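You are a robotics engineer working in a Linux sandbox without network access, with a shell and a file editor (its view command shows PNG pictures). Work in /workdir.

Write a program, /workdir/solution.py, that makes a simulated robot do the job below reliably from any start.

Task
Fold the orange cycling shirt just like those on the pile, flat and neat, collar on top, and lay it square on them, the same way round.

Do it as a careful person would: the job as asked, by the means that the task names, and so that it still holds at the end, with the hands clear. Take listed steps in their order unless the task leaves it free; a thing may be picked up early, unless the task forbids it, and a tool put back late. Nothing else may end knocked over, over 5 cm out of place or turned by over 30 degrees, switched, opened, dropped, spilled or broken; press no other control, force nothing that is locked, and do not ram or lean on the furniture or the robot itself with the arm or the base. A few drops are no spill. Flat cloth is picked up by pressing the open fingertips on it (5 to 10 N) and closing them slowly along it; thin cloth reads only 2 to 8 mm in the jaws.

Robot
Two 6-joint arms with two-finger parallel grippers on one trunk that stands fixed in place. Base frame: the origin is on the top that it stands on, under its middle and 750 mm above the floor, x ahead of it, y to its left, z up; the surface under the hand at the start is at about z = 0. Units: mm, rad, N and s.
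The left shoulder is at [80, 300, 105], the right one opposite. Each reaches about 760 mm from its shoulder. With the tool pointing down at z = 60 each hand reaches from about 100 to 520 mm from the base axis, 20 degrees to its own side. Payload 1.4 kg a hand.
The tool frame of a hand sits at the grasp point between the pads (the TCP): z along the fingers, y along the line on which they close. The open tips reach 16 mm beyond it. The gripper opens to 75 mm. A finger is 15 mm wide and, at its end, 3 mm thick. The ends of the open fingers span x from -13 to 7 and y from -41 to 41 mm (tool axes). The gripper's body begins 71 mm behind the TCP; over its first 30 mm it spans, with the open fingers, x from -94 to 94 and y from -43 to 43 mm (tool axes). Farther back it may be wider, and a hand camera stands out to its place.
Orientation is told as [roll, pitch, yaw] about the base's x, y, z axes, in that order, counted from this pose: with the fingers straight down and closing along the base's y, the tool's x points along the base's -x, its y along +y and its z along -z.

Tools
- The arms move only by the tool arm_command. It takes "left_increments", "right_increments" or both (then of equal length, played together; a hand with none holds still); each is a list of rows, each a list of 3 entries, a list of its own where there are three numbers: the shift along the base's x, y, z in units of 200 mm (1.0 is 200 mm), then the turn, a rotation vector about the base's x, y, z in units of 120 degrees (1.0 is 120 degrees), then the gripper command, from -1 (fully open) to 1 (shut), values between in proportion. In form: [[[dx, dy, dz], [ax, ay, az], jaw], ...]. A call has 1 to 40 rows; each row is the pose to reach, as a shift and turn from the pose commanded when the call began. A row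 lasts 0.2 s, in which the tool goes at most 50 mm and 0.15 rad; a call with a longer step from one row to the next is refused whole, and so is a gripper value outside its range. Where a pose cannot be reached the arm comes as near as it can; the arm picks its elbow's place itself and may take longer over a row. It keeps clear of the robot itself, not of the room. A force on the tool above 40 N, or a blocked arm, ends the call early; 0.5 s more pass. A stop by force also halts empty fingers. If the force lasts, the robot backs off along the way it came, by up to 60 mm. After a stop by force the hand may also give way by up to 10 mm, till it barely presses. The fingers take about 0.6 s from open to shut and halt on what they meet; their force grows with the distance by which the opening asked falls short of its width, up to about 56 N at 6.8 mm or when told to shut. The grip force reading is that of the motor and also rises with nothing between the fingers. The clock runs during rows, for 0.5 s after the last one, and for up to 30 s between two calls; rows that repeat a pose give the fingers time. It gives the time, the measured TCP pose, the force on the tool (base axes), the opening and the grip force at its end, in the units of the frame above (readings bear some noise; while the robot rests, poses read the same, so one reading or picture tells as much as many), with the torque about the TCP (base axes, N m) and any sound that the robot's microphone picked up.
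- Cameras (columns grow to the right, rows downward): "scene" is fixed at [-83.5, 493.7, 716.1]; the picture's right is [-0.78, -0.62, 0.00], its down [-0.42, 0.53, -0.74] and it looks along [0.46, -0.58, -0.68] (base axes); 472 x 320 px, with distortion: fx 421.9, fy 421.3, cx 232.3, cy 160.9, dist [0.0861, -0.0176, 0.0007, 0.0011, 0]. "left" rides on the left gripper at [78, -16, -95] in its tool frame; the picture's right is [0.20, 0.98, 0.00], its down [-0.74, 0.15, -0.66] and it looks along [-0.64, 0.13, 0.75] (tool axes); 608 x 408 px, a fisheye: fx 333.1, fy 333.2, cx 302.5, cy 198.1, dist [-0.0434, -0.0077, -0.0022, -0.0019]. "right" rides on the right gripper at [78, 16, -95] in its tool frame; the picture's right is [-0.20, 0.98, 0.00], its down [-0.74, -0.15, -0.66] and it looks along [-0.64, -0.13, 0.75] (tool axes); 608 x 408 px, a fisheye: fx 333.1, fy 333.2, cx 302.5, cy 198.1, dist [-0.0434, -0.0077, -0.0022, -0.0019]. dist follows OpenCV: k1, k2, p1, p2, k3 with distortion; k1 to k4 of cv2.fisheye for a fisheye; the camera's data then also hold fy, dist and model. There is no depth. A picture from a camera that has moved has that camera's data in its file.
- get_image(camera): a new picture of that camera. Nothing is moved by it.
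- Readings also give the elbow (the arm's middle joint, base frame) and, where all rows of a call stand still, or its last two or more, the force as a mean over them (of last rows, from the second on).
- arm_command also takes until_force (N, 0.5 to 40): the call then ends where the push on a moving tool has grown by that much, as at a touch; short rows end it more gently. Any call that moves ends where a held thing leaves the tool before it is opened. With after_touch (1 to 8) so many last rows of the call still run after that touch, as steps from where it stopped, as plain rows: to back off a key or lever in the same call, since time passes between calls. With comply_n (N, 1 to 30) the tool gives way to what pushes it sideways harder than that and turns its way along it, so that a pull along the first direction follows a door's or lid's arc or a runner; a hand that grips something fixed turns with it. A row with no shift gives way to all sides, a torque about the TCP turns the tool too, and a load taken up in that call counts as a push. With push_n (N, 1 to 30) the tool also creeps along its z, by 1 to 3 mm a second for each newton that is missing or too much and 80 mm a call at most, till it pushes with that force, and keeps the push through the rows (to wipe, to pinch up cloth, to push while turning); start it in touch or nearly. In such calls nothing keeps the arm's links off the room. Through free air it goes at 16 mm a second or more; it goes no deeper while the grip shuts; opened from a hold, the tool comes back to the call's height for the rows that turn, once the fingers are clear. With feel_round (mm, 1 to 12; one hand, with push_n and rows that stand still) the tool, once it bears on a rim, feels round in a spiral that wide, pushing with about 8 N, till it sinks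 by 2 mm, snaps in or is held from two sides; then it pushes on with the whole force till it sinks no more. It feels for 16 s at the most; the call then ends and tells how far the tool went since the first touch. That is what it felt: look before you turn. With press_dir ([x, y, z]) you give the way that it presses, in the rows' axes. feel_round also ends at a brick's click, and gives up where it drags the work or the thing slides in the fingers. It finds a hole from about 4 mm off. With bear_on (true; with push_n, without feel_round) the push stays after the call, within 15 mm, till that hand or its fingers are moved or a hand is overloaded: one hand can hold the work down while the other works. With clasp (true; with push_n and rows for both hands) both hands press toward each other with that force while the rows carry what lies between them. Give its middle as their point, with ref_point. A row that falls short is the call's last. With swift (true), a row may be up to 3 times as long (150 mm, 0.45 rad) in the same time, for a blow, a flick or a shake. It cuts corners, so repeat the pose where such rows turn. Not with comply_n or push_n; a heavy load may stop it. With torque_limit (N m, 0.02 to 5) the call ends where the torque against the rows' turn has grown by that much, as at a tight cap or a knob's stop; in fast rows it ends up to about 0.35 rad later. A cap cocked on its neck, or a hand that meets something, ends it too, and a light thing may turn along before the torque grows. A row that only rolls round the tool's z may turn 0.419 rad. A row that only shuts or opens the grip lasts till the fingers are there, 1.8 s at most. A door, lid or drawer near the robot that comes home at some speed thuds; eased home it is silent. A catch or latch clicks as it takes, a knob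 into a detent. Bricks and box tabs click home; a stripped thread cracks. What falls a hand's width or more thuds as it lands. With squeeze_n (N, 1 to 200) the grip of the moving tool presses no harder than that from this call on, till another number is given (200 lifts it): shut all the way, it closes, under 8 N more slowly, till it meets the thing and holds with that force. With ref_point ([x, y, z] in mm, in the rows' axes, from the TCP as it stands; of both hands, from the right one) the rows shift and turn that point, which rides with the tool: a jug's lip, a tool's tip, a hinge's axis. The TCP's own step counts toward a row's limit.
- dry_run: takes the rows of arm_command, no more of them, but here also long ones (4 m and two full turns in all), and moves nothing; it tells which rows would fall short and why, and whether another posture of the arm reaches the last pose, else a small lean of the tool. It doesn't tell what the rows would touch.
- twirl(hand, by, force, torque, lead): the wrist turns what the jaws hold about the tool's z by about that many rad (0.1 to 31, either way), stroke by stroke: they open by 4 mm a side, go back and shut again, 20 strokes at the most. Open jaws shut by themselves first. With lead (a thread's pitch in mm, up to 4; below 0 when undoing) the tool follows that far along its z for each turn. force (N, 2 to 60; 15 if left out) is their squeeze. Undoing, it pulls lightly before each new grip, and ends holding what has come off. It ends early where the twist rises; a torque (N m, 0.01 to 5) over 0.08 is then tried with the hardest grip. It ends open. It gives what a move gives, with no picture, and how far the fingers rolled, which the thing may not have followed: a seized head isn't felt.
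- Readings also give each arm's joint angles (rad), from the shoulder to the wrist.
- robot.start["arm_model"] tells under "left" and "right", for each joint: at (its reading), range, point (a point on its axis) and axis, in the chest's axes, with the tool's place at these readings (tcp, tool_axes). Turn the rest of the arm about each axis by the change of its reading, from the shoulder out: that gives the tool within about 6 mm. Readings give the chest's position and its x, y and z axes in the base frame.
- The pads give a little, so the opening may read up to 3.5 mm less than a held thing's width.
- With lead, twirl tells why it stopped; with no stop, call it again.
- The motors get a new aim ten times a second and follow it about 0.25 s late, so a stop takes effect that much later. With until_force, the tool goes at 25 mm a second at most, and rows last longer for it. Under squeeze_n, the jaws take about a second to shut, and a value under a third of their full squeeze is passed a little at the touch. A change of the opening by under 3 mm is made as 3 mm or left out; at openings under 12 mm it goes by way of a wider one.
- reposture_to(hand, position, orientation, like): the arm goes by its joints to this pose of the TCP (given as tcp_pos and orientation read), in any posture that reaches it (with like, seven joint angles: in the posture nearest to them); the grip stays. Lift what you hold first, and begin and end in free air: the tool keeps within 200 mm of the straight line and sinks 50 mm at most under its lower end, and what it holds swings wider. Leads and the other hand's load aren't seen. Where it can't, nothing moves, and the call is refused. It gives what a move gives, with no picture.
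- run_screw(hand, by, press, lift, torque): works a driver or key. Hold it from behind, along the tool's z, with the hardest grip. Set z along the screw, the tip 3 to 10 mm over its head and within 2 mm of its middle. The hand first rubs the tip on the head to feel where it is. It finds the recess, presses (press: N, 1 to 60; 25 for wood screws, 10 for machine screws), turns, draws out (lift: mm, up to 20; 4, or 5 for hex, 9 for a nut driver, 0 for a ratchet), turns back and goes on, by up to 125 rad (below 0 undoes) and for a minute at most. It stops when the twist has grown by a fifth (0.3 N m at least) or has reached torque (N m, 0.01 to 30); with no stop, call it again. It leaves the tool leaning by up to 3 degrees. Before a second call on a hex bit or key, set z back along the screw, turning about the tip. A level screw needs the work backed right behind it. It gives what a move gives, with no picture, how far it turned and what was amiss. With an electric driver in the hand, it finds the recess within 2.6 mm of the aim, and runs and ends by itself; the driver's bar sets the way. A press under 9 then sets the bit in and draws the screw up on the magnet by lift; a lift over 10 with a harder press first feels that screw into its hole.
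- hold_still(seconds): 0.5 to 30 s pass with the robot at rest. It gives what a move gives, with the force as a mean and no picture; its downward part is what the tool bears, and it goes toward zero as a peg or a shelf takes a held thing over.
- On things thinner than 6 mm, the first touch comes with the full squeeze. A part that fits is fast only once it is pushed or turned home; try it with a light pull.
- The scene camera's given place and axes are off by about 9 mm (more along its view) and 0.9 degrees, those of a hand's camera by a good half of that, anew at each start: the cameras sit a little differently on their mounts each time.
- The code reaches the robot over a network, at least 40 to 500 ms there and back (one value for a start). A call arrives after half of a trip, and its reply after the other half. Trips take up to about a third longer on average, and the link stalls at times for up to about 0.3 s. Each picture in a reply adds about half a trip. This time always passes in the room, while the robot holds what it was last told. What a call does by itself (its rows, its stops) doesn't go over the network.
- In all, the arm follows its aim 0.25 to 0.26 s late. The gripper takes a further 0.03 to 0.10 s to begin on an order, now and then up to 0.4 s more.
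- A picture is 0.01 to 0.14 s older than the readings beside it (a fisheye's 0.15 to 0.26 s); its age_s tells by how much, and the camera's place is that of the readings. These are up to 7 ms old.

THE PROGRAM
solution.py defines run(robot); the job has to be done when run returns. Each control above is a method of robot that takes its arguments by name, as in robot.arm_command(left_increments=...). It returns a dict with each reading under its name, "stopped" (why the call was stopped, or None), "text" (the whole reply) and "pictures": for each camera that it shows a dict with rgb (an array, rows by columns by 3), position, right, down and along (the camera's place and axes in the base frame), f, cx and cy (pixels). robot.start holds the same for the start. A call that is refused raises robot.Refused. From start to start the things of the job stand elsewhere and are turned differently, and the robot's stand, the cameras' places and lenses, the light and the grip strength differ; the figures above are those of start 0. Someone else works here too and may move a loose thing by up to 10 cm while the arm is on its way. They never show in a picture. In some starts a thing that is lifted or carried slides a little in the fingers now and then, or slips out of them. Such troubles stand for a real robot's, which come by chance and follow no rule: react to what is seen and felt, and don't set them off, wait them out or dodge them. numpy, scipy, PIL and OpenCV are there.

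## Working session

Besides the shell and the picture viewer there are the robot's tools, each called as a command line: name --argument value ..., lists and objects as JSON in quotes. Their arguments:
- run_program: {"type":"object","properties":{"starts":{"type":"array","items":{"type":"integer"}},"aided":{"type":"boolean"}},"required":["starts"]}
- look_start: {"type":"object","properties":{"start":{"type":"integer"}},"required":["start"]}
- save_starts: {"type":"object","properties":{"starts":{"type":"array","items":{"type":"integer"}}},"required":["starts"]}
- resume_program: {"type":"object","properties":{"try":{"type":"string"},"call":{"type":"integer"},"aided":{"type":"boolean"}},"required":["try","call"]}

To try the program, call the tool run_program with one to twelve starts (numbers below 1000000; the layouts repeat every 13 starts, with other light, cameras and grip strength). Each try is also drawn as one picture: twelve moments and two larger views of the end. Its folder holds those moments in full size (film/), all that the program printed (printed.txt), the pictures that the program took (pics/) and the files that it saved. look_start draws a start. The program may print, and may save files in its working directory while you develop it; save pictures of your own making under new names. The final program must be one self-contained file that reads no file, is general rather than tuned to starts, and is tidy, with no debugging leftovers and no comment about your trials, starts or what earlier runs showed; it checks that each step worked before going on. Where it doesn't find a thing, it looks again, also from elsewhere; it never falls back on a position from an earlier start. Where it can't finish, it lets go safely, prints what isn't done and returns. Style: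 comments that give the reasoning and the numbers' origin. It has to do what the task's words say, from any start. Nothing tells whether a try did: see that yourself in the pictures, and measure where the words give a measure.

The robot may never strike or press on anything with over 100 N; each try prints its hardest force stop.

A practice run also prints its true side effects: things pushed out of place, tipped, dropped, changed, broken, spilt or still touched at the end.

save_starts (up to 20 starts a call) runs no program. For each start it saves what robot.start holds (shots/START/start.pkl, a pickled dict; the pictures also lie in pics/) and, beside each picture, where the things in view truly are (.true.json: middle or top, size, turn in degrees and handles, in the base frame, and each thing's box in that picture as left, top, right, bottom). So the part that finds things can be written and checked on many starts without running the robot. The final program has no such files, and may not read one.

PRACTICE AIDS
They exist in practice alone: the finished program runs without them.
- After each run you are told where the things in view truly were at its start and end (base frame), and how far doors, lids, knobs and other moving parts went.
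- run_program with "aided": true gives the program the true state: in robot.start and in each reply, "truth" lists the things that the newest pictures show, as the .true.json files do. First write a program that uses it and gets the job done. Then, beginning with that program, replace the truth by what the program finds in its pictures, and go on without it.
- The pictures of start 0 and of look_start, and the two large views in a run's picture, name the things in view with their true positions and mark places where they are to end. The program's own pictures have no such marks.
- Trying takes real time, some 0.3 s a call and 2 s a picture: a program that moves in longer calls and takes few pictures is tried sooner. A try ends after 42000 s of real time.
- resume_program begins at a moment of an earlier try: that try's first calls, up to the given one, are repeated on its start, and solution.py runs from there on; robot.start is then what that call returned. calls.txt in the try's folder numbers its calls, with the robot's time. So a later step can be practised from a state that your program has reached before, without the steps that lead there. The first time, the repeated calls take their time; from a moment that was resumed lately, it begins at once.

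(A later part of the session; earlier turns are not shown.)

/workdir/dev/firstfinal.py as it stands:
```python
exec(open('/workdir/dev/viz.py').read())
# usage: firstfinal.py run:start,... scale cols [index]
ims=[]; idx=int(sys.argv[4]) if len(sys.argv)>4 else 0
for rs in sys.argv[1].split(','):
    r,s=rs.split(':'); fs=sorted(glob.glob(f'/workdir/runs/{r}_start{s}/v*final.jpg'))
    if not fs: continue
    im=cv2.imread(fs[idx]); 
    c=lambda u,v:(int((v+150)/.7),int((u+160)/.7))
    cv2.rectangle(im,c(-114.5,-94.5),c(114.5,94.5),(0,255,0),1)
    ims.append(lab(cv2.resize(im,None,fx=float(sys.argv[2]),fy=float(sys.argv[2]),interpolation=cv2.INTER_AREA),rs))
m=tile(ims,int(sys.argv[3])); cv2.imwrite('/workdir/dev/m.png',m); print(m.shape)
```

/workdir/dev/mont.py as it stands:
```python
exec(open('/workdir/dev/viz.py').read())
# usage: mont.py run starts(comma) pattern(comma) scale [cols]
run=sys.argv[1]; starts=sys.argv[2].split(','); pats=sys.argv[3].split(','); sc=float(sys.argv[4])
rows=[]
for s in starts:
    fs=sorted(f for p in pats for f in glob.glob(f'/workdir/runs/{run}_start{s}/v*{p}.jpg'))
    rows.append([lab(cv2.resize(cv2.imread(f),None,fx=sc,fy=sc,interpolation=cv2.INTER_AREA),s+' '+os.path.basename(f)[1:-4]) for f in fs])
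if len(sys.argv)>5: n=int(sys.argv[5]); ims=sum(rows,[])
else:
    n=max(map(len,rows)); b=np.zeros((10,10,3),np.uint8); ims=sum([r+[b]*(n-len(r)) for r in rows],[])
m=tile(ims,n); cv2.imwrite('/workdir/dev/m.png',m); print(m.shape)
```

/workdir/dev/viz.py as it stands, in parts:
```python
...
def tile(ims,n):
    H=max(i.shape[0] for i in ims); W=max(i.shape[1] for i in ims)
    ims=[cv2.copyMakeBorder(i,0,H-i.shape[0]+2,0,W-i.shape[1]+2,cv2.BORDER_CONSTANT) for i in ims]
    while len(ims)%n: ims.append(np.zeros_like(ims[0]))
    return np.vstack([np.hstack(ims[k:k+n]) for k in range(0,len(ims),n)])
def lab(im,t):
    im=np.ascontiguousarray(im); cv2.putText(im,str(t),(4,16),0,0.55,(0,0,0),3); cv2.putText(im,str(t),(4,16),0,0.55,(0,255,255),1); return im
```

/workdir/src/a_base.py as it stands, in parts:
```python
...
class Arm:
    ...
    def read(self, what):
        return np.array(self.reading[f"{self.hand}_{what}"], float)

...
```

```bash
cd /workdir; for r in 006 007 008 009 010 011 012 013 015; do d=$(ls -d runs/${r}_* | head -1); echo "$r: $(grep -E '^    def ' $d/solution.py | sed 's/ *def //; s/(.*//' | awk '/survey/{f=1} f' | tr '\n' ' ')"; echo "   stages: $(cat runs/${r}_*/log.txt | grep '^==' | sort | uniq -c | tr '\n' ' ')"; done; ls runs/010_start0 runs/012_start0
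```

```text
006: survey watch turn_over fold_sleeve fold_corner draw_near fold_in_half carry run g 
   stages:      12 == carry      12 == draw_near      24 == fold_corner      12 == fold_in_half      24 == fold_sleeve      12 == survey 
007: survey watch watch_packet turn_over fold_sleeve fold_corner slide fold_in_half lay draw_up run g 
   stages:       7 == draw_up       6 == fold_corner      12 == fold_in_half      24 == fold_sleeve       8 == lay      20 == slide      12 == survey 
008: survey watch watch_packet turn_over fold_sleeve fold_corner slide fold_in_half lay draw_up run g state top_slide side_push 
   stages:       4 == survey 
009: survey watch watch_packet turn_over fold_sleeve fold_corner slide fold_in_half lay draw_up run g 
   stages: 
010: survey find_pile watch_pile watch watch_packet in_place take turn_over fold_sleeve sticking_out tuck_in slide bring_in_reach fold_in_half serving_place turn_round lay push_back run g 
   stages:      15 == fold_in_half      24 == fold_sleeve      12 == lay       2 == push_back      23 == slide      12 == survey      24 == tuck_in 
011: survey find_pile watch_pile watch watch_packet in_place take turn_over fold_sleeve sticking_out tuck_in slide bring_in_reach fold_in_half serving_place turn_round lay push_back run g tr 
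   stages:       6 == survey 
012: survey find_pile watch_pile watch watch_packet take turn_over fold_hem fold_sleeve plough sticking_out slide bring_in_reach fold_in_half lay_strain push_pile draw_pile_near put_pile_back turn_round lay run g 
   stages:      16 == fold_hem      16 == fold_in_half      30 == fold_sleeve      16 == lay      23 == plough      20 == push_pile      11 == slide      12 == survey 
013: survey find_pile watch_pile watch watch_packet take fold_sleeve sticking_out slide bring_in_reach fold_in_half beside lay_strain best_pushes push_pile too_far pile_in_reach draw_pile_near put_pile_back turn_round line_up lay_ways lay run g 
   stages:      29 == fold_in_half      24 == fold_sleeve       6 == lay       5 == push_pile      16 == slide      12 == survey 
015: survey find_pile watch_pile watch watch_packet take fold_sleeve sticking_out slide bring_in_reach fold_in_half beside turn_round line_up drag_on lay run g 
   stages:       4 == drag_on      14 == fold_in_half      24 == fold_sleeve      15 == lay      14 == slide      12 == survey 
runs/010_start0:
calls.txt
film
film.png
log.txt
moves.pkl
pics
printed.txt
solution.py
v01_table.jpg
v02_top.jpg
v03_top.jpg
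v04_top.jpg
v05_fold_in_half_laidl.jpg
v06_fold_in_half_laidr.jpg
v07_pack.jpg
v08_pack.jpg
v09_lay_pinchedl.jpg
v10_lay_pinchedr.jpg
v11_lay_apexl.jpg
v12_lay_apexr.jpg
v13_lay_apexS.jpg
v14_lay_apexl.jpg
v15_lay_apexr.jpg
v16_lay_apexS.jpg
v17_lay_apexl.jpg
v18_lay_apexr.jpg
v19_lay_apexS.jpg
v20_lay_apexl.jpg
v21_lay_apexr.jpg
v22_lay_apexS.jpg
v23_final.jpg
v24_final.jpg
views.pkl

runs/012_start0:
calls.txt
film
film.png
log.txt
moves.pkl
pics
printed.txt
solution.py
v01_table.jpg
v02_top.jpg
v03_top.jpg
v04_top.jpg
v05_top.jpg
v06_top.jpg
v07_top.jpg
v08_fold_in_half_hoverl.jpg
v09_fold_in_half_hoverr.jpg
v10_top.jpg
v11_fold_in_half_hoverl.jpg
v12_fold_in_half_hoverr.jpg
v13_pack.jpg
v14_pack.jpg
v15_lay_pinchedl.jpg
v16_lay_pinchedr.jpg
v17_final.jpg
v18_final.jpg
v19_final.jpg
views.pkl
```

```bash
cd /workdir; L=""; for r in 010 012 013 015; do for s in 0 1 2 3 4 5 6 7 8 9 10 11 12; do L="$L,$r:$s"; done; done; python3 dev/firstfinal.py ${L#,} 0.5 8; sed -n '/def drag_on/,/def run/p' runs/015_start0/solution.py | head -90; grep -h VARIANT runs/015_start*/log.txt
```

```text
(924, 1728, 3)
    def drag_on(self, outline):
        """Pinches the folded shirt's side and draws it up onto the pile."""
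        packet, f, goal, height = self.packet, self.packet.frame, self.pile.frame, self.pile.height
        swing = wrap(goal.angle - f.angle)
        edge = outline[np.abs(outline[:, 0]) < 10, 1].max()
        held, heading, end = f.world([0, edge - P['side_in']]), f.angle + np.pi / 2, goal.world([0, edge - P['drag_short']])
        z = P['drag_z']
        way = [aim_at(held + (end - held) * s, z, heading + swing * s) for s, z in
               ((0, 2), (0, 45), (0.1, height + 0.7 * z), (0.35, height + z), (0.6, height + 0.85 * z), (0.85, height + 12 + 0.3 * z), (1, height + 12))]
        ways = self.one_hand([way])
        if not (self.take(ways, P['side_open'], self.outline, 9, [1] * 2) and carry(part(ways, 1, 4), 18)):
            return False
        note("apex", *ways)
        if not carry(part(ways, 4), 18):
            return False
        let_go(ways, 8 * goal.axes[1], 40)
        self.packet = Packet(goal, packet.length, packet.width, height)
        return True

    def lay(self, outline):
        """Lifts the folded shirt by the middle of its fold, turns it round as it hangs and lays it on the pile."""
        packet, goal, height = self.packet, self.pile.frame, self.pile.height
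        across = outline[outline[:, 0] > packet.length / 2 - 60, 1]
        middle = (across.max() + across.min()) / 2
        fold = outline[np.abs(outline[:, 1] - middle) < 12, 0].max()
        held, hang = packet.frame.moved([fold - P['fold_in'], middle]), packet.length - 10
        top, lifted = height + hang + 18, held.moved([-0.25 * hang, 0])
        end = (self.pile.length + packet.length) / 4 - P['lay_short']
        first = end - hang + 12
        least = wrap(goal.angle - held.angle + (P['half'] == 'hem') * np.pi)
        bow = max(0, 310 - (lifted.origin[0] + goal.world([first, 0])[0]) / 2)      # keeps the way clear of the shoulders
        ways = []
        for swing in (least, least - 2 * np.pi * np.sign(least)):
            way = [aim_at(held.origin, packet.height + 2, held.angle)]
            way += [aim_at(held.between(lifted, s * s, 0).origin, packet.height + 20 + (top - packet.height - 20) * s, held.angle) for s in (0.15, 0.55, 1)]
            way += [aim_at(lifted.between(goal.moved([first, 0]), s, 0).origin + [bow * np.sin(np.pi * s), 0], top, held.angle + swing * s) for s in np.arange(1, 6) / 5]
            for s in (0.15, 0.35, 0.55, 0.75, 0.9, 1):
                z = height + P['drop'] + hang * (P['lay_slope'] * (1 - s) + (1 - P['lay_slope']) * np.sqrt(1 - s * s))
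                way.append(aim_at(goal.world([first + (end - first) * s, 0]), z, held.angle + swing))
            ways.append(way)
        ways = self.one_hand(ways)
        if not self.take(ways, P['fold_open'], self.outline, packet.height + 9):
            return False
        for span, step in (((1, 4), 28), ((4, 9), 30), ((9, 12), P['lay_step']), ((12, None), P['lay_step'])):
            if not carry(part(ways, *span), step):
                return False
            if span[0] in (4, 9):
                note("apex", *ways)
        let_go(ways, 16 * goal.axes[0], 34, P['lay_iron'])
        self.packet = Packet(goal, packet.length, packet.width, height)
        return True

    def run(self):
VARIANT {}
VARIANT {'half_apex': 0.55, 'fold_open': 30, 'fold_in': 18, 'lay_slope': 0.5}
VARIANT {'half_apex': 0.9, 'half_step': 45, 'fold_open': 36, 'fold_in': 4, 'lay_slope': 0.3}
VARIANT {'half_open': 22, 'half_in': 13, 'half_iron': 70, 'half_z': 16, 'fold_open': 44, 'fold_in': 24, 'half_short': 5}
VARIANT {'half': 'hem'}
VARIANT {'how': 'side', 'half_apex': 0.9, 'half_step': 45}
VARIANT {'half_short': 15}
VARIANT {'half_apex': 0.9, 'lay_slope': 1, 'drop': 20, 'lay_iron': 30, 'sleeve_iron': 0}
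VARIANT {'how': 'side', 'drag_z': 80, 'side_open': 56, 'side_in': 2, 'half_z': 26}
VARIANT {'half_in': 10, 'fold_open': 56, 'fold_in': 10, 'lay_step': 35, 'sleeve_iron': 0}
VARIANT {'how': 'side', 'drag_z': 150, 'side_open': 56, 'half_short': 15}
VARIANT {'half': 'hem', 'half_apex': 0.55, 'lay_slope': 0.5, 'fold_open': 36, 'fold_in': 4}
```

View /workdir/dev/m.png

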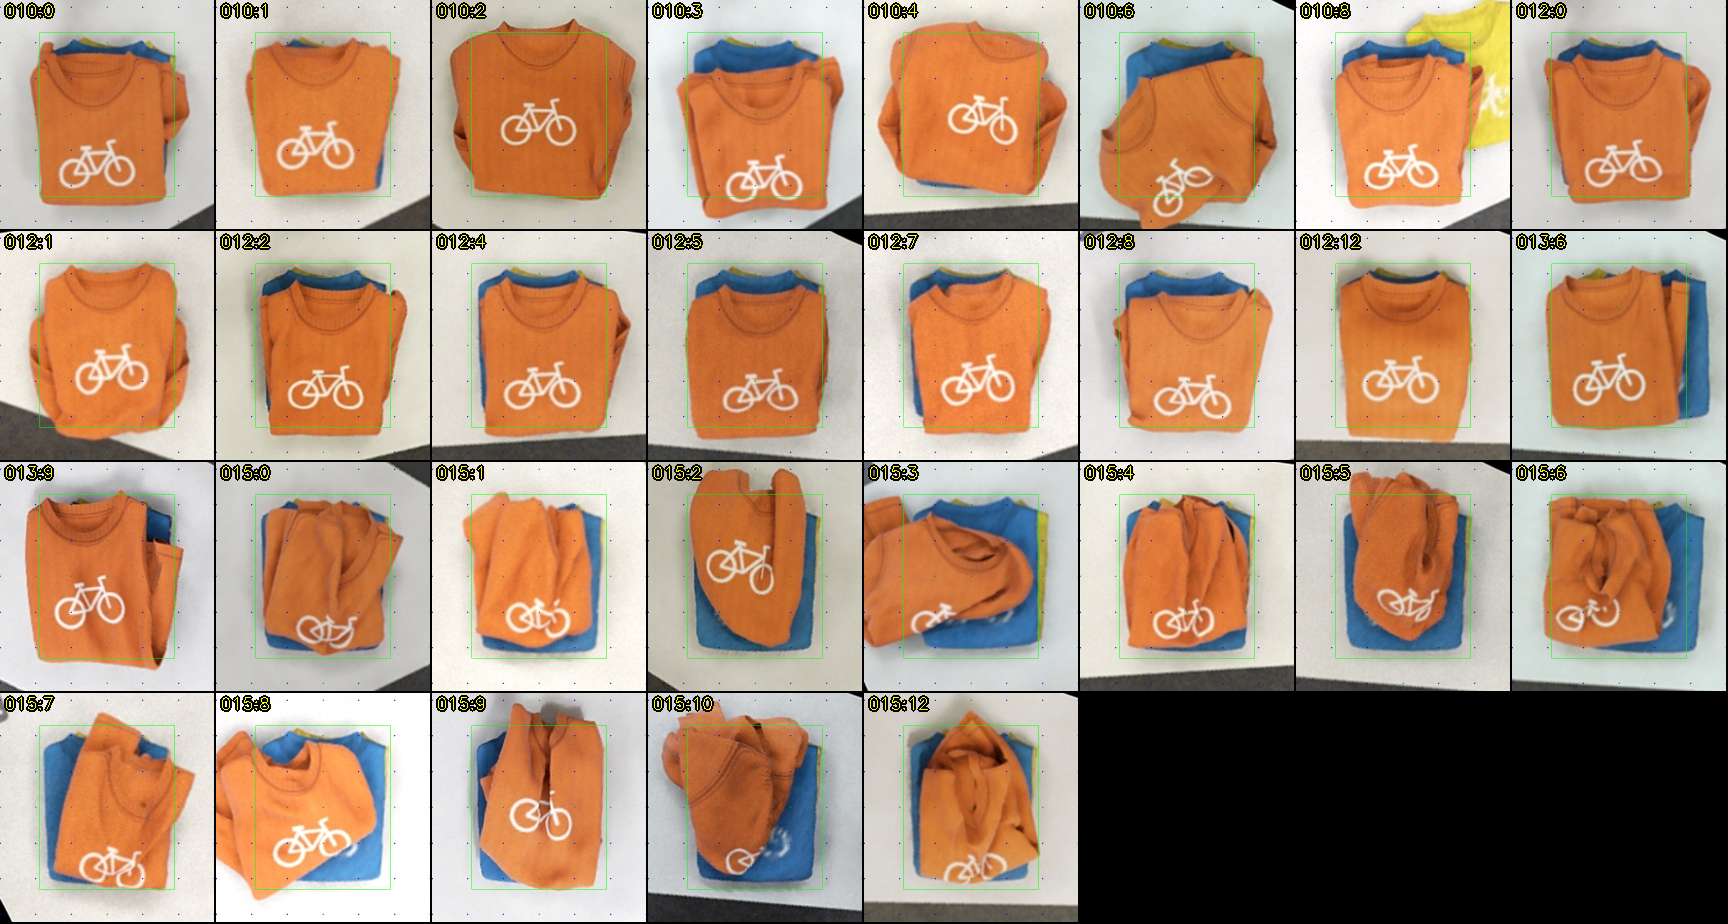

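```bash
cd /workdir; sed -n '/def plough/,/def sticking_out/p' runs/012_start0/solution.py; sed -n '/def fold_hem/,/def fold_sleeve/p' runs/012_start0/solution.py | head -40; sed -n '/    def run(self)/,/^def run/p' runs/012_start0/solution.py; for s in 0 2 5 12; do echo $s $(grep -E "^(==|VARIANT)" runs/012_start$s/log.txt | tr '\n' ' '); done; python3 dev/mont.py 012 0,2,5,12,4 top,pack 0.45
```

```text
    def plough(self, side):
        """Runs the shut fingers along the crease to the hem, leaning over the strip, so that they turn
        in whatever of the flap still stands up or hangs out."""
        f, chest, length = self.frame, self.pile.width / 2 + 4, self.shirt.length
        stations = [(170, chest + 28), (220, chest + 8), (290, (chest + P['hem_half']) / 2 + 3), (length - 60, P['hem_half']), (length + 30, P['hem_half'] - 4)]
        ways = self.one_hand([[aim_at(f.world([u, side * v]), P['plough_z'], f.angle + np.pi / 2, [0.3, side * P['plough']] @ f.axes)
                               for u, v in stations]], 0)
        (arm, way), = ways.items()
        high = shifted({arm: way[0]}, [0, 0, 100])
        arm.travel(high[arm], opening=0)
        move(through(shifted({arm: way[0]}, [0, 0, 30])), 40)
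        move(ways, 16, touching=True)
        note("laid", arm)
        rise(ways)

    def sticking_out(self, outline, side):
    def fold_hem(self, side, attempt):
        up, inside, swing = P['hem_first']
        held = (self.shirt.corner - [up, inside]) * [1, side]
        return self.turn_over(held, toward(-side * (np.pi / 2 + swing)), np.array([held[0], side * (2 * P['hem_half'] - abs(held[1]) + 22)]), 25)

    def fold_sleeve(self, side, attempt):
    def run(self):
        self.survey()
        folded = []
        for side in (1, -1):
            for attempt in range(4 * bool(P['hem_first'])):
                self.watch(folded)
                if self.fold_hem(side, attempt):
                    break
            for attempt in range(4):
                self.watch(folded)
                if self.fold_sleeve(side, attempt):
                    break
            else:
                raise Trouble("a sleeve could not be pinched")
            folded.append(side)
            if P['plough']:
                self.watch(folded)
                self.plough(side)
        outline = self.watch(folded)
        for side in (1, -1):
            if self.sticking_out(outline, side) > 30:
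                P['plough'] = 0.7
                self.plough(side)
                outline = self.watch(folded)
        if self.bring_in_reach():
            outline = self.watch(folded)
        for attempt in range(4):
            if self.fold_in_half(outline):
                break
            outline = self.watch(folded)
        else:
            raise Trouble("the hem could not be pinched")
        self.watch_packet()
        self.watch_pile()
        home = self.pile.frame
        self.draw_pile_near()
        self.turn_round()
        for attempt in range(4):
            if self.lay(self.watch_packet()):
                break
        else:
            raise Trouble("the folded shirt could not be lifted")
        self.watch_packet()
        note("final", self, self.last.picture())
        self.put_pile_back(home)
        for arm in self.arms:
            arm.park()


def run(robot):
0 VARIANT {} == survey == fold_sleeve == plough == fold_sleeve == plough == plough == fold_in_half == fold_in_half == push_pile == push_pile == slide == lay == push_pile == push_pile
2 VARIANT {'hem_first': (70, 7, 0), 'plough': 0, 'vh': 88} == survey == fold_hem == fold_hem == fold_sleeve == fold_sleeve == fold_sleeve == fold_hem == fold_sleeve == fold_in_half == push_pile == slide == lay == push_pile
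5 VARIANT {'hem_first': (70, 7, 0), 'plough': 0, 'vh': 88, 'tilt': 0} == survey == fold_hem == fold_hem == fold_sleeve == fold_sleeve == fold_sleeve == fold_sleeve == fold_hem == fold_sleeve == fold_in_half == fold_in_half == slide == lay
12 VARIANT {'plough': 0.2, 'vh': 60, 'bear': 240, 'close_rows': 0} == survey == fold_sleeve == plough == fold_sleeve == plough == plough == slide == fold_in_half == fold_in_half == fold_in_half == slide == lay
(1180, 2340, 3)
```

View /workdir/dev/m.png

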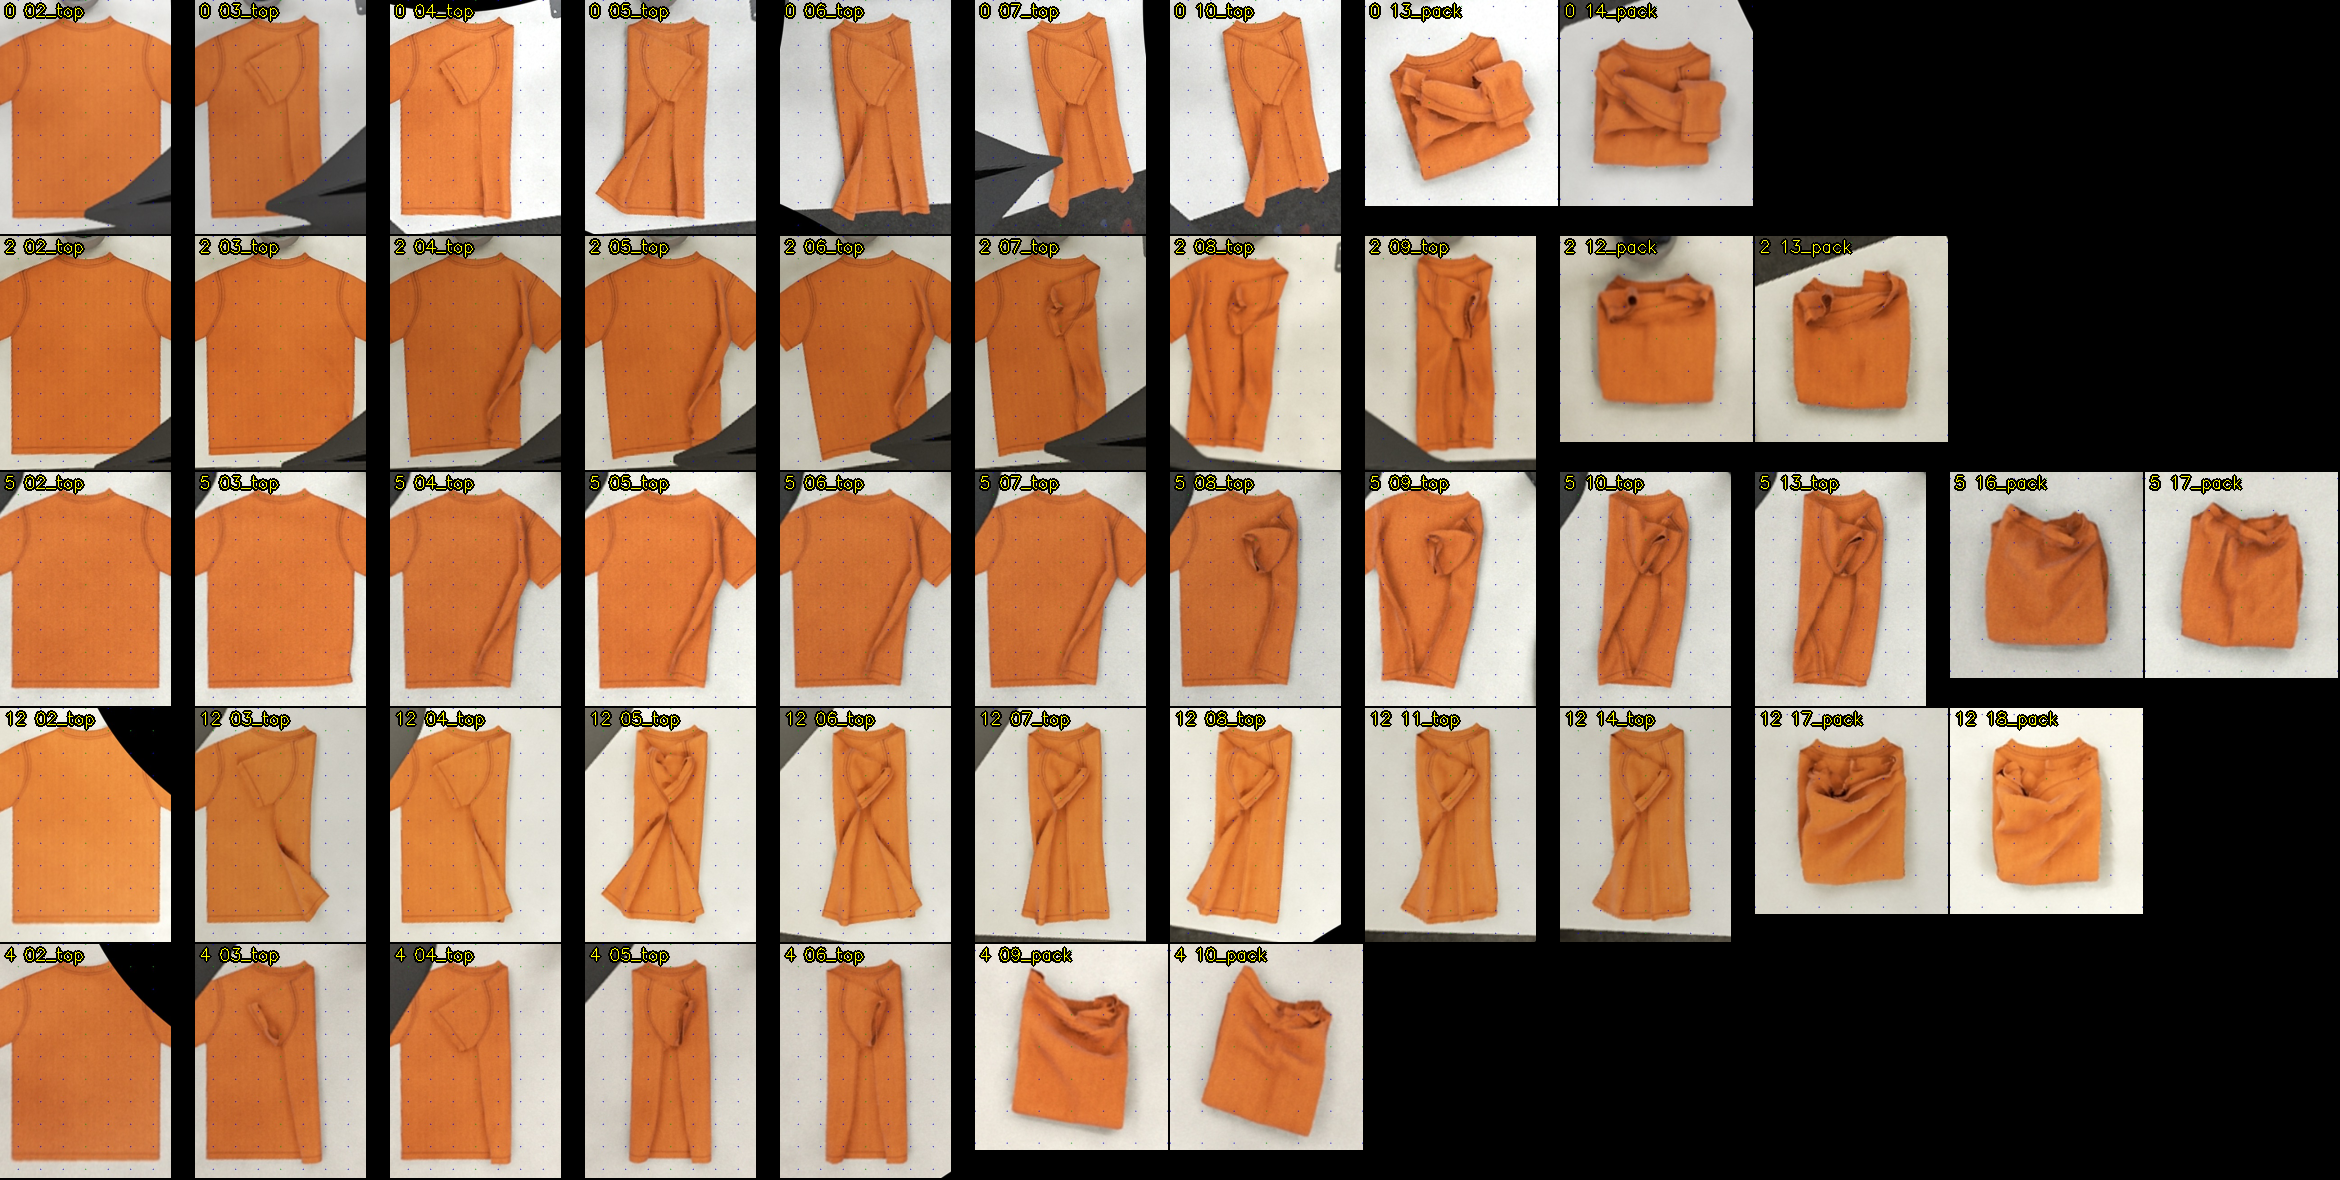

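```bash
cd /workdir; for rs in 016_start0 016_start3 016_start1 016_start2 016_start8 016_start9 017_start5 017_start8 017_start12; do echo "$rs"; grep -A60 -m1 "== lay" runs/$rs/log.txt | grep -B8 -m1 "GAP" | grep -E "INPLACE|n=1[5-9]|n=[345] |GAP" | cut -c1-125; done; echo; grep -E "n=1[5-9] .*gap [0-4]\." runs/017_start0/log.txt | cut -c1-120 | head -4; ls runs/016_start0 | tr '\n' ' '
```

```text
016_start0
 t=168.6 l n=3 tip [295. -90.  10.] err [-2. -2.  8.] lean 21 hd -4 F [-1.5  1.4  1.7] gap 43.6 q [ 1.   0.5  1.5  0.7  1.5 -
 t=168.6 r n=3 tip [ 285. -231.    6.] err [ 4. -0.  5.] lean 18 hd -5 F [-1.   0.   3.1] gap 44.2 q [-0.1 -0.2  2.5  0.7  1.
 t=172.8 l n=17 tip [300. -87.   5.] err [ 20. -27.  31.] lean 20 hd -4 F [-1.1  0.   8.7] gap 6.6 q [ 1.   0.6  1.5  0.7  1.
 t=172.8 r n=17 tip [ 287. -234.    6.] err [28. 10. 19.] lean 17 hd -5 F [ 1.5 -0.2 10.3] gap 7.0 q [-0.1 -0.2  2.5  0.7  1.
 t=174.6 l n=5 tip [299. -88.  18.] err [ 2.  0. -8.] lean 21 hd -4 F [-0.7  0.7 -1.4] gap 6.5 q [ 1.   0.5  1.5  0.7  1.5 -0
 t=174.6 r n=5 tip [ 280. -232.   23.] err [ 0. -0. -2.] lean 17 hd -5 F [ 0.3 -0.4 -1.8] gap 6.7 q [-0.1 -0.2  2.5  0.8  1.3
GAP lay 6.5 6.7
016_start3
 t=181.8 l n=3 tip [326. -98.  13.] err [ 1. -4. 12.] lean 20 hd -18 F [-0.7  0.3  2.6] gap 43.5 q [ 1.   0.6  1.4  0.8  1.4 
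 t=181.8 r n=3 tip [ 287. -226.    7.] err [ 3. -1.  5.] lean 20 hd -19 F [-0.3 -0.6  2.3] gap 43.5 q [-0.1 -0.3  2.6  0.6  1
 t=186.1 l n=17 tip [329. -97.  12.] err [ 22. -28.  36.] lean 20 hd -18 F [-0.4  0.   8.2] gap 8.1 q [ 1.   0.6  1.4  0.8  1
 t=186.1 r n=17 tip [ 286. -229.    4.] err [31.  8. 21.] lean 19 hd -19 F [1.8 0.3 7.3] gap 6.3 q [-0.1 -0.3  2.6  0.6  1.3 
 t=187.9 l n=5 tip [327. -98.  24.] err [ 3. -4. -2.] lean 20 hd -18 F [ 4.8 -4.8  1.2] gap 7.2 q [ 1.   0.6  1.3  0.9  1.4 -
 t=187.9 r n=5 tip [ 284. -226.   23.] err [-0. -1. -3.] lean 19 hd -19 F [-0.3  0.3 -1.3] gap 6.0 q [-0.1 -0.3  2.6  0.7  1.
GAP lay 7.2 6.0
016_start1
 t=189.7 l n=3 tip [ 277. -135.   13.] err [ 0. -4. 11.] lean 24 hd 13 F [-0.2 -0.9  5.8] gap 44.2 q [ 1.1  0.6  1.4  0.7  1.
 t=189.7 r n=3 tip [ 298. -261.    6.] err [-2. -3.  5.] lean 20 hd -167 F [-1.4 -0.3 10.6] gap 44.5 q [ 0.1 -0.1  2.4  0.8  
 t=194.0 l n=17 tip [ 283. -130.   12.] err [ 24. -28.  38.] lean 23 hd 14 F [ 0.6 -1.4 11.6] gap 7.6 q [ 1.1  0.6  1.4  0.7 
 t=194.0 r n=17 tip [ 305. -262.    4.] err [24.  3. 16.] lean 20 hd -167 F [-1.2  0.3 13.1] gap 4.5 q [ 0.1 -0.1  2.4  0.8  
 t=195.9 l n=5 tip [ 281. -131.   21.] err [ 4.  0. -6.] lean 23 hd 14 F [ 0.2  1.9 -0.4] gap 7.0 q [ 1.1  0.6  1.4  0.7  1.6
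 t=195.9 r n=5 tip [ 296. -259.   18.] err [-4. -2. -8.] lean 21 hd -167 F [-0.2  0.7 -2.5] gap 4.2 q [ 0.1 -0.2  2.3  0.9  1
GAP lay 7.0 4.2
016_start2
 t=199.3 l n=3 tip [308. -93.  12.] err [ 1. -5. 11.] lean 22 hd 156 F [ 1.  -2.   2.1] gap 44.0 q [0.8 0.5 1.7 0.7 1.3 2. ] 
 t=199.3 r n=3 tip [ 290. -223.    9.] err [ 3. -1.  7.] lean 19 hd 170 F [-2.7  0.1  9.7] gap 43.6 q [ 0.3 -0.2  2.4  0.7  1
 t=204.1 l n=18 tip [312. -90.   8.] err [ 20. -37.  42.] lean 21 hd 156 F [ 1.  -2.3  9.4] gap 6.4 q [0.8 0.5 1.7 0.7 1.3 2.
 t=204.1 r n=18 tip [ 294. -224.    9.] err [34.  7. 17.] lean 19 hd 171 F [ 0.7 -0.8  9. ] gap 6.4 q [ 0.3 -0.2  2.4  0.7  1
GAP lay 6.4 6.0
016_start8
 t=152.8 l n=3 tip [ 305. -106.   13.] err [ 1. -4. 12.] lean 22 hd -4 F [ 0.4 -0.8  2.4] gap 44.2 q [ 1.   0.6  1.5  0.7  1.
 t=152.8 r n=3 tip [ 292. -236.    7.] err [ 4. -1.  5.] lean 21 hd 175 F [-0.2  0.7  2.7] gap 44.5 q [ 0.2 -0.2  2.4  0.7  1
 t=156.9 l n=17 tip [ 307. -105.   14.] err [ 19. -30.  39.] lean 21 hd -4 F [ 1.1 -1.7 10.4] gap 6.2 q [ 1.   0.6  1.4  0.7 
 t=156.9 r n=17 tip [ 295. -238.    6.] err [33.  5. 15.] lean 21 hd 175 F [2.4 0.3 8. ] gap 6.1 q [ 0.2 -0.2  2.4  0.7  1.3 
 t=158.6 l n=5 tip [ 305. -105.   21.] err [ 0. -3. -5.] lean 21 hd -4 F [ 2.1 -1.8 -0.6] gap 6.1 q [ 1.   0.6  1.4  0.8  1.5
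 t=158.6 r n=5 tip [ 288. -235.   23.] err [-0. -0. -3.] lean 21 hd 175 F [-0.6  0.5 -1.7] gap 6.0 q [ 0.2 -0.2  2.4  0.8  1.
GAP lay 6.1 6.0
016_start9
 t=162.7 l n=3 tip [ 281. -113.    7.] err [-1. -2.  7.] lean 18 hd 8 F [-3.   4.1 -0.7] gap 44.2 q [ 1.1  0.7  1.4  0.8  1.6
 t=162.7 r n=3 tip [ 303. -272.    7.] err [ 4. -1.  6.] lean 17 hd -173 F [-0.1  1.1  1.4] gap 44.4 q [ 0.1 -0.2  2.4  0.8  
 t=166.8 l n=17 tip [ 280. -110.    3.] err [ 13. -22.  34.] lean 17 hd 7 F [-1.4  1.1  8.8] gap 4.8 q [ 1.1  0.7  1.4  0.8  
 t=166.8 r n=17 tip [ 298. -271.    3.] err [22.  2. 10.] lean 17 hd -173 F [1.5 0.2 7.2] gap 6.6 q [ 0.1 -0.1  2.4  0.8  1.3
 t=168.6 l n=5 tip [ 283. -110.   21.] err [ 1.  1. -6.] lean 17 hd 8 F [-0.7 -0.9 -0.8] gap 4.8 q [ 1.1  0.6  1.3  0.9  1.6 
 t=168.6 r n=5 tip [ 298. -269.   23.] err [-1.  1. -3.] lean 17 hd -173 F [ 0.9 -0.8 -0.4] gap 6.5 q [ 0.1 -0.2  2.3  0.9  1
GAP lay 4.8 6.5
017_start5
 t=209.3 l n=3 tip [ 301. -104.   10.] err [-1. -2.  8.] lean 23 hd 21 F [-0.6  1.5  1.4] gap 44.4 q [ 1.1  0.6  1.5  0.7  1.
 t=209.3 r n=3 tip [ 344. -219.   10.] err [ 4. -0.  9.] lean 22 hd -159 F [-2.3 -0.5  4.7] gap 44.2 q [ 0.2  0.1  2.2  0.9  
 t=213.6 l n=17 tip [305. -98.   7.] err [ 22. -25.  34.] lean 22 hd 21 F [ 0.3 -0.5  9.5] gap 6.8 q [ 1.1  0.6  1.5  0.7  1.
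 t=213.6 r n=17 tip [ 348. -217.   11.] err [27. 10. 19.] lean 22 hd -159 F [-0.3  0.5  7.6] gap 6.6 q [ 0.2  0.1  2.1  0.8  
 t=215.5 l n=5 tip [ 303. -100.   19.] err [ 2.  1. -7.] lean 23 hd 21 F [-0.2  1.  -2.4] gap 6.6 q [ 1.1  0.6  1.5  0.7  1.6
 t=215.5 r n=5 tip [ 338. -217.   23.] err [-1.  1. -4.] lean 22 hd -159 F [ 0.3 -1.  -1.6] gap 6.6 q [ 0.2  0.1  2.1  0.9  1
GAP lay 6.6 6.6
017_start8
 t=162.8 l n=3 tip [ 309. -105.   13.] err [ 1. -3. 12.] lean 23 hd -7 F [ 0.2 -0.4  4.2] gap 43.6 q [ 1.   0.6  1.5  0.7  1.
 t=162.8 r n=3 tip [ 294. -223.    8.] err [ 6. -1.  6.] lean 24 hd 172 F [-1.3 -1.   3.2] gap 44.4 q [ 0.2 -0.2  2.4  0.7  1
 t=166.9 l n=17 tip [ 313. -104.   13.] err [ 23. -32.  39.] lean 23 hd -7 F [ 1.8 -1.5 10.4] gap 6.8 q [ 1.   0.6  1.5  0.7 
 t=166.9 r n=17 tip [ 293. -225.    7.] err [32.  7. 16.] lean 23 hd 173 F [1.7 0.6 8.2] gap 6.2 q [ 0.2 -0.2  2.5  0.7  1.3 
 t=168.5 l n=5 tip [ 311. -105.   24.] err [ 4. -3. -2.] lean 24 hd -7 F [ 3.1 -4.7  0.9] gap 6.1 q [ 1.   0.6  1.5  0.7  1.4
 t=168.5 r n=5 tip [ 288. -223.   24.] err [ 1. -1. -2.] lean 23 hd 173 F [ 0.2 -0.2 -2.5] gap 6.2 q [ 0.2 -0.3  2.4  0.8  1.
GAP lay 6.1 6.2
017_start12
 t=217.2 l n=3 tip [327. -91.  14.] err [ 2. -1. 12.] lean 25 hd 26 F [-2.4  3.8  1.8] gap 44.4 q [ 1.   0.6  1.5  0.6  1.6 -
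 t=217.2 r n=3 tip [ 376. -188.   11.] err [4. 1. 9.] lean 25 hd -155 F [-1.6  0.4  4.4] gap 43.8 q [ 0.2  0.2  2.   0.9  1.1
 t=221.7 l n=17 tip [329. -88.  13.] err [ 24. -27.  40.] lean 24 hd 26 F [ 2.4 -0.9  9.8] gap 6.6 q [ 1.   0.6  1.5  0.7  1.
 t=221.7 r n=17 tip [ 380. -186.   12.] err [24. 15. 23.] lean 25 hd -154 F [ 1.2  0.9 10.7] gap 6.3 q [ 0.2  0.2  2.   0.9  
 t=223.7 l n=5 tip [329. -87.  22.] err [ 4.  1. -3.] lean 24 hd 26 F [-0.2  1.7 -0.6] gap 6.3 q [ 1.   0.6  1.5  0.7  1.6 -0
 t=223.7 r n=5 tip [ 374. -186.   22.] err [ 1.  4. -4.] lean 25 hd -155 F [ 2.4 -0.3 -1.1] gap 5.9 q [ 0.2  0.2  1.9  1.   1
GAP lay 6.3 5.9

 t=22.5 l n=15 tip [357. 517. 415.] err [ 0.  1. -0.] lean 49 hd -106 F [-0.3 -0.8 -2.9] gap 0.0 q [-0.9 -0.   0.9  1.4 
 t=37.0 l n=15 tip [235. 208.  -1.] err [2. 1. 9.] lean 0 hd 53 F [0.8 1.4 8.8] gap 2.9 q [ 0.5 -0.   2.3  0.9  1.6 -0.1
 t=57.7 r n=15 tip [ 190. -201.    3.] err [-7. -3. 11.] lean 8 hd 109 F [-1.5 -0.1 11.5] gap 3.0 q [ 0.6 -0.   2.3  1. 
 t=99.4 l n=17 tip [463.  36.   2.] err [11. -8. 31.] lean 15 hd -8 F [ 0.2 -1.  10. ] gap 2.8 q [ 0.6  0.9  1.   1.2  1
calls.txt film film.png log.txt moves.pkl pics printed.txt solution.py v01_table.jpg v02_top.jpg v03_top.jpg v04_fold_in_half_pinchedl.jpg v05_fold_in_half_pinchedr.jpg v06_fold_in_half_apexl.jpg v07_fold_in_half_apexr.jpg v08_fold_in_half_apexS.jpg v09_fold_in_half_laidl.jpg v10_fold_in_half_laidr.jpg v11_fold_in_half_laidS.jpg v12_pack.jpg v13_pack.jpg v14_lay_pinchedl.jpg v15_lay_pinchedr.jpg v16_lay_apexl.jpg v17_lay_apexr.jpg v18_lay_apexS.jpg v19_lay_laidl.jpg v20_lay_laidr.jpg v21_lay_laidS.jpg v22_final.jpg v23_final.jpg v24_final.jpg v25_final.jpg views.pkl 
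```

```bash
cd /workdir; python3 - <<'EOF'
exec(open('/workdir/dev/viz.py').read())
ims=[]
for rs in ['016_start0','016_start3','016_start1','016_start2','016_start8','016_start9','017_start5','017_start8','017_start12']:
    fs=sorted(glob.glob(f'runs/{rs}/v*pack.jpg'))[-1:]
    ims.append(lab(cv2.resize(cv2.imread(fs[0]),None,fx=.5,fy=.5,interpolation=cv2.INTER_AREA),rs))
    for p in ('lay_pinchedl','lay_pinchedr','lay_apexl','lay_apexr'):
        f=sorted(glob.glob(f'runs/{rs}/v*{p}.jpg'))
        ims.append(lab(cv2.imread(f[0])[0:230,(120 if 'pinch' in p else 170):(490 if 'pinch' in p else 440)],p) if f else np.zeros((10,10,3),np.uint8))
    f=sorted(glob.glob(f'runs/{rs}/v*final.jpg'))[0]
    ims.append(lab(cv2.resize(cv2.imread(f),None,fx=.5,fy=.5,interpolation=cv2.INTER_AREA),'final'))
m=tile(ims,6); cv2.imwrite('dev/m.png',m); print(m.shape)
EOF
```

```text
(2088, 2232, 3)
```

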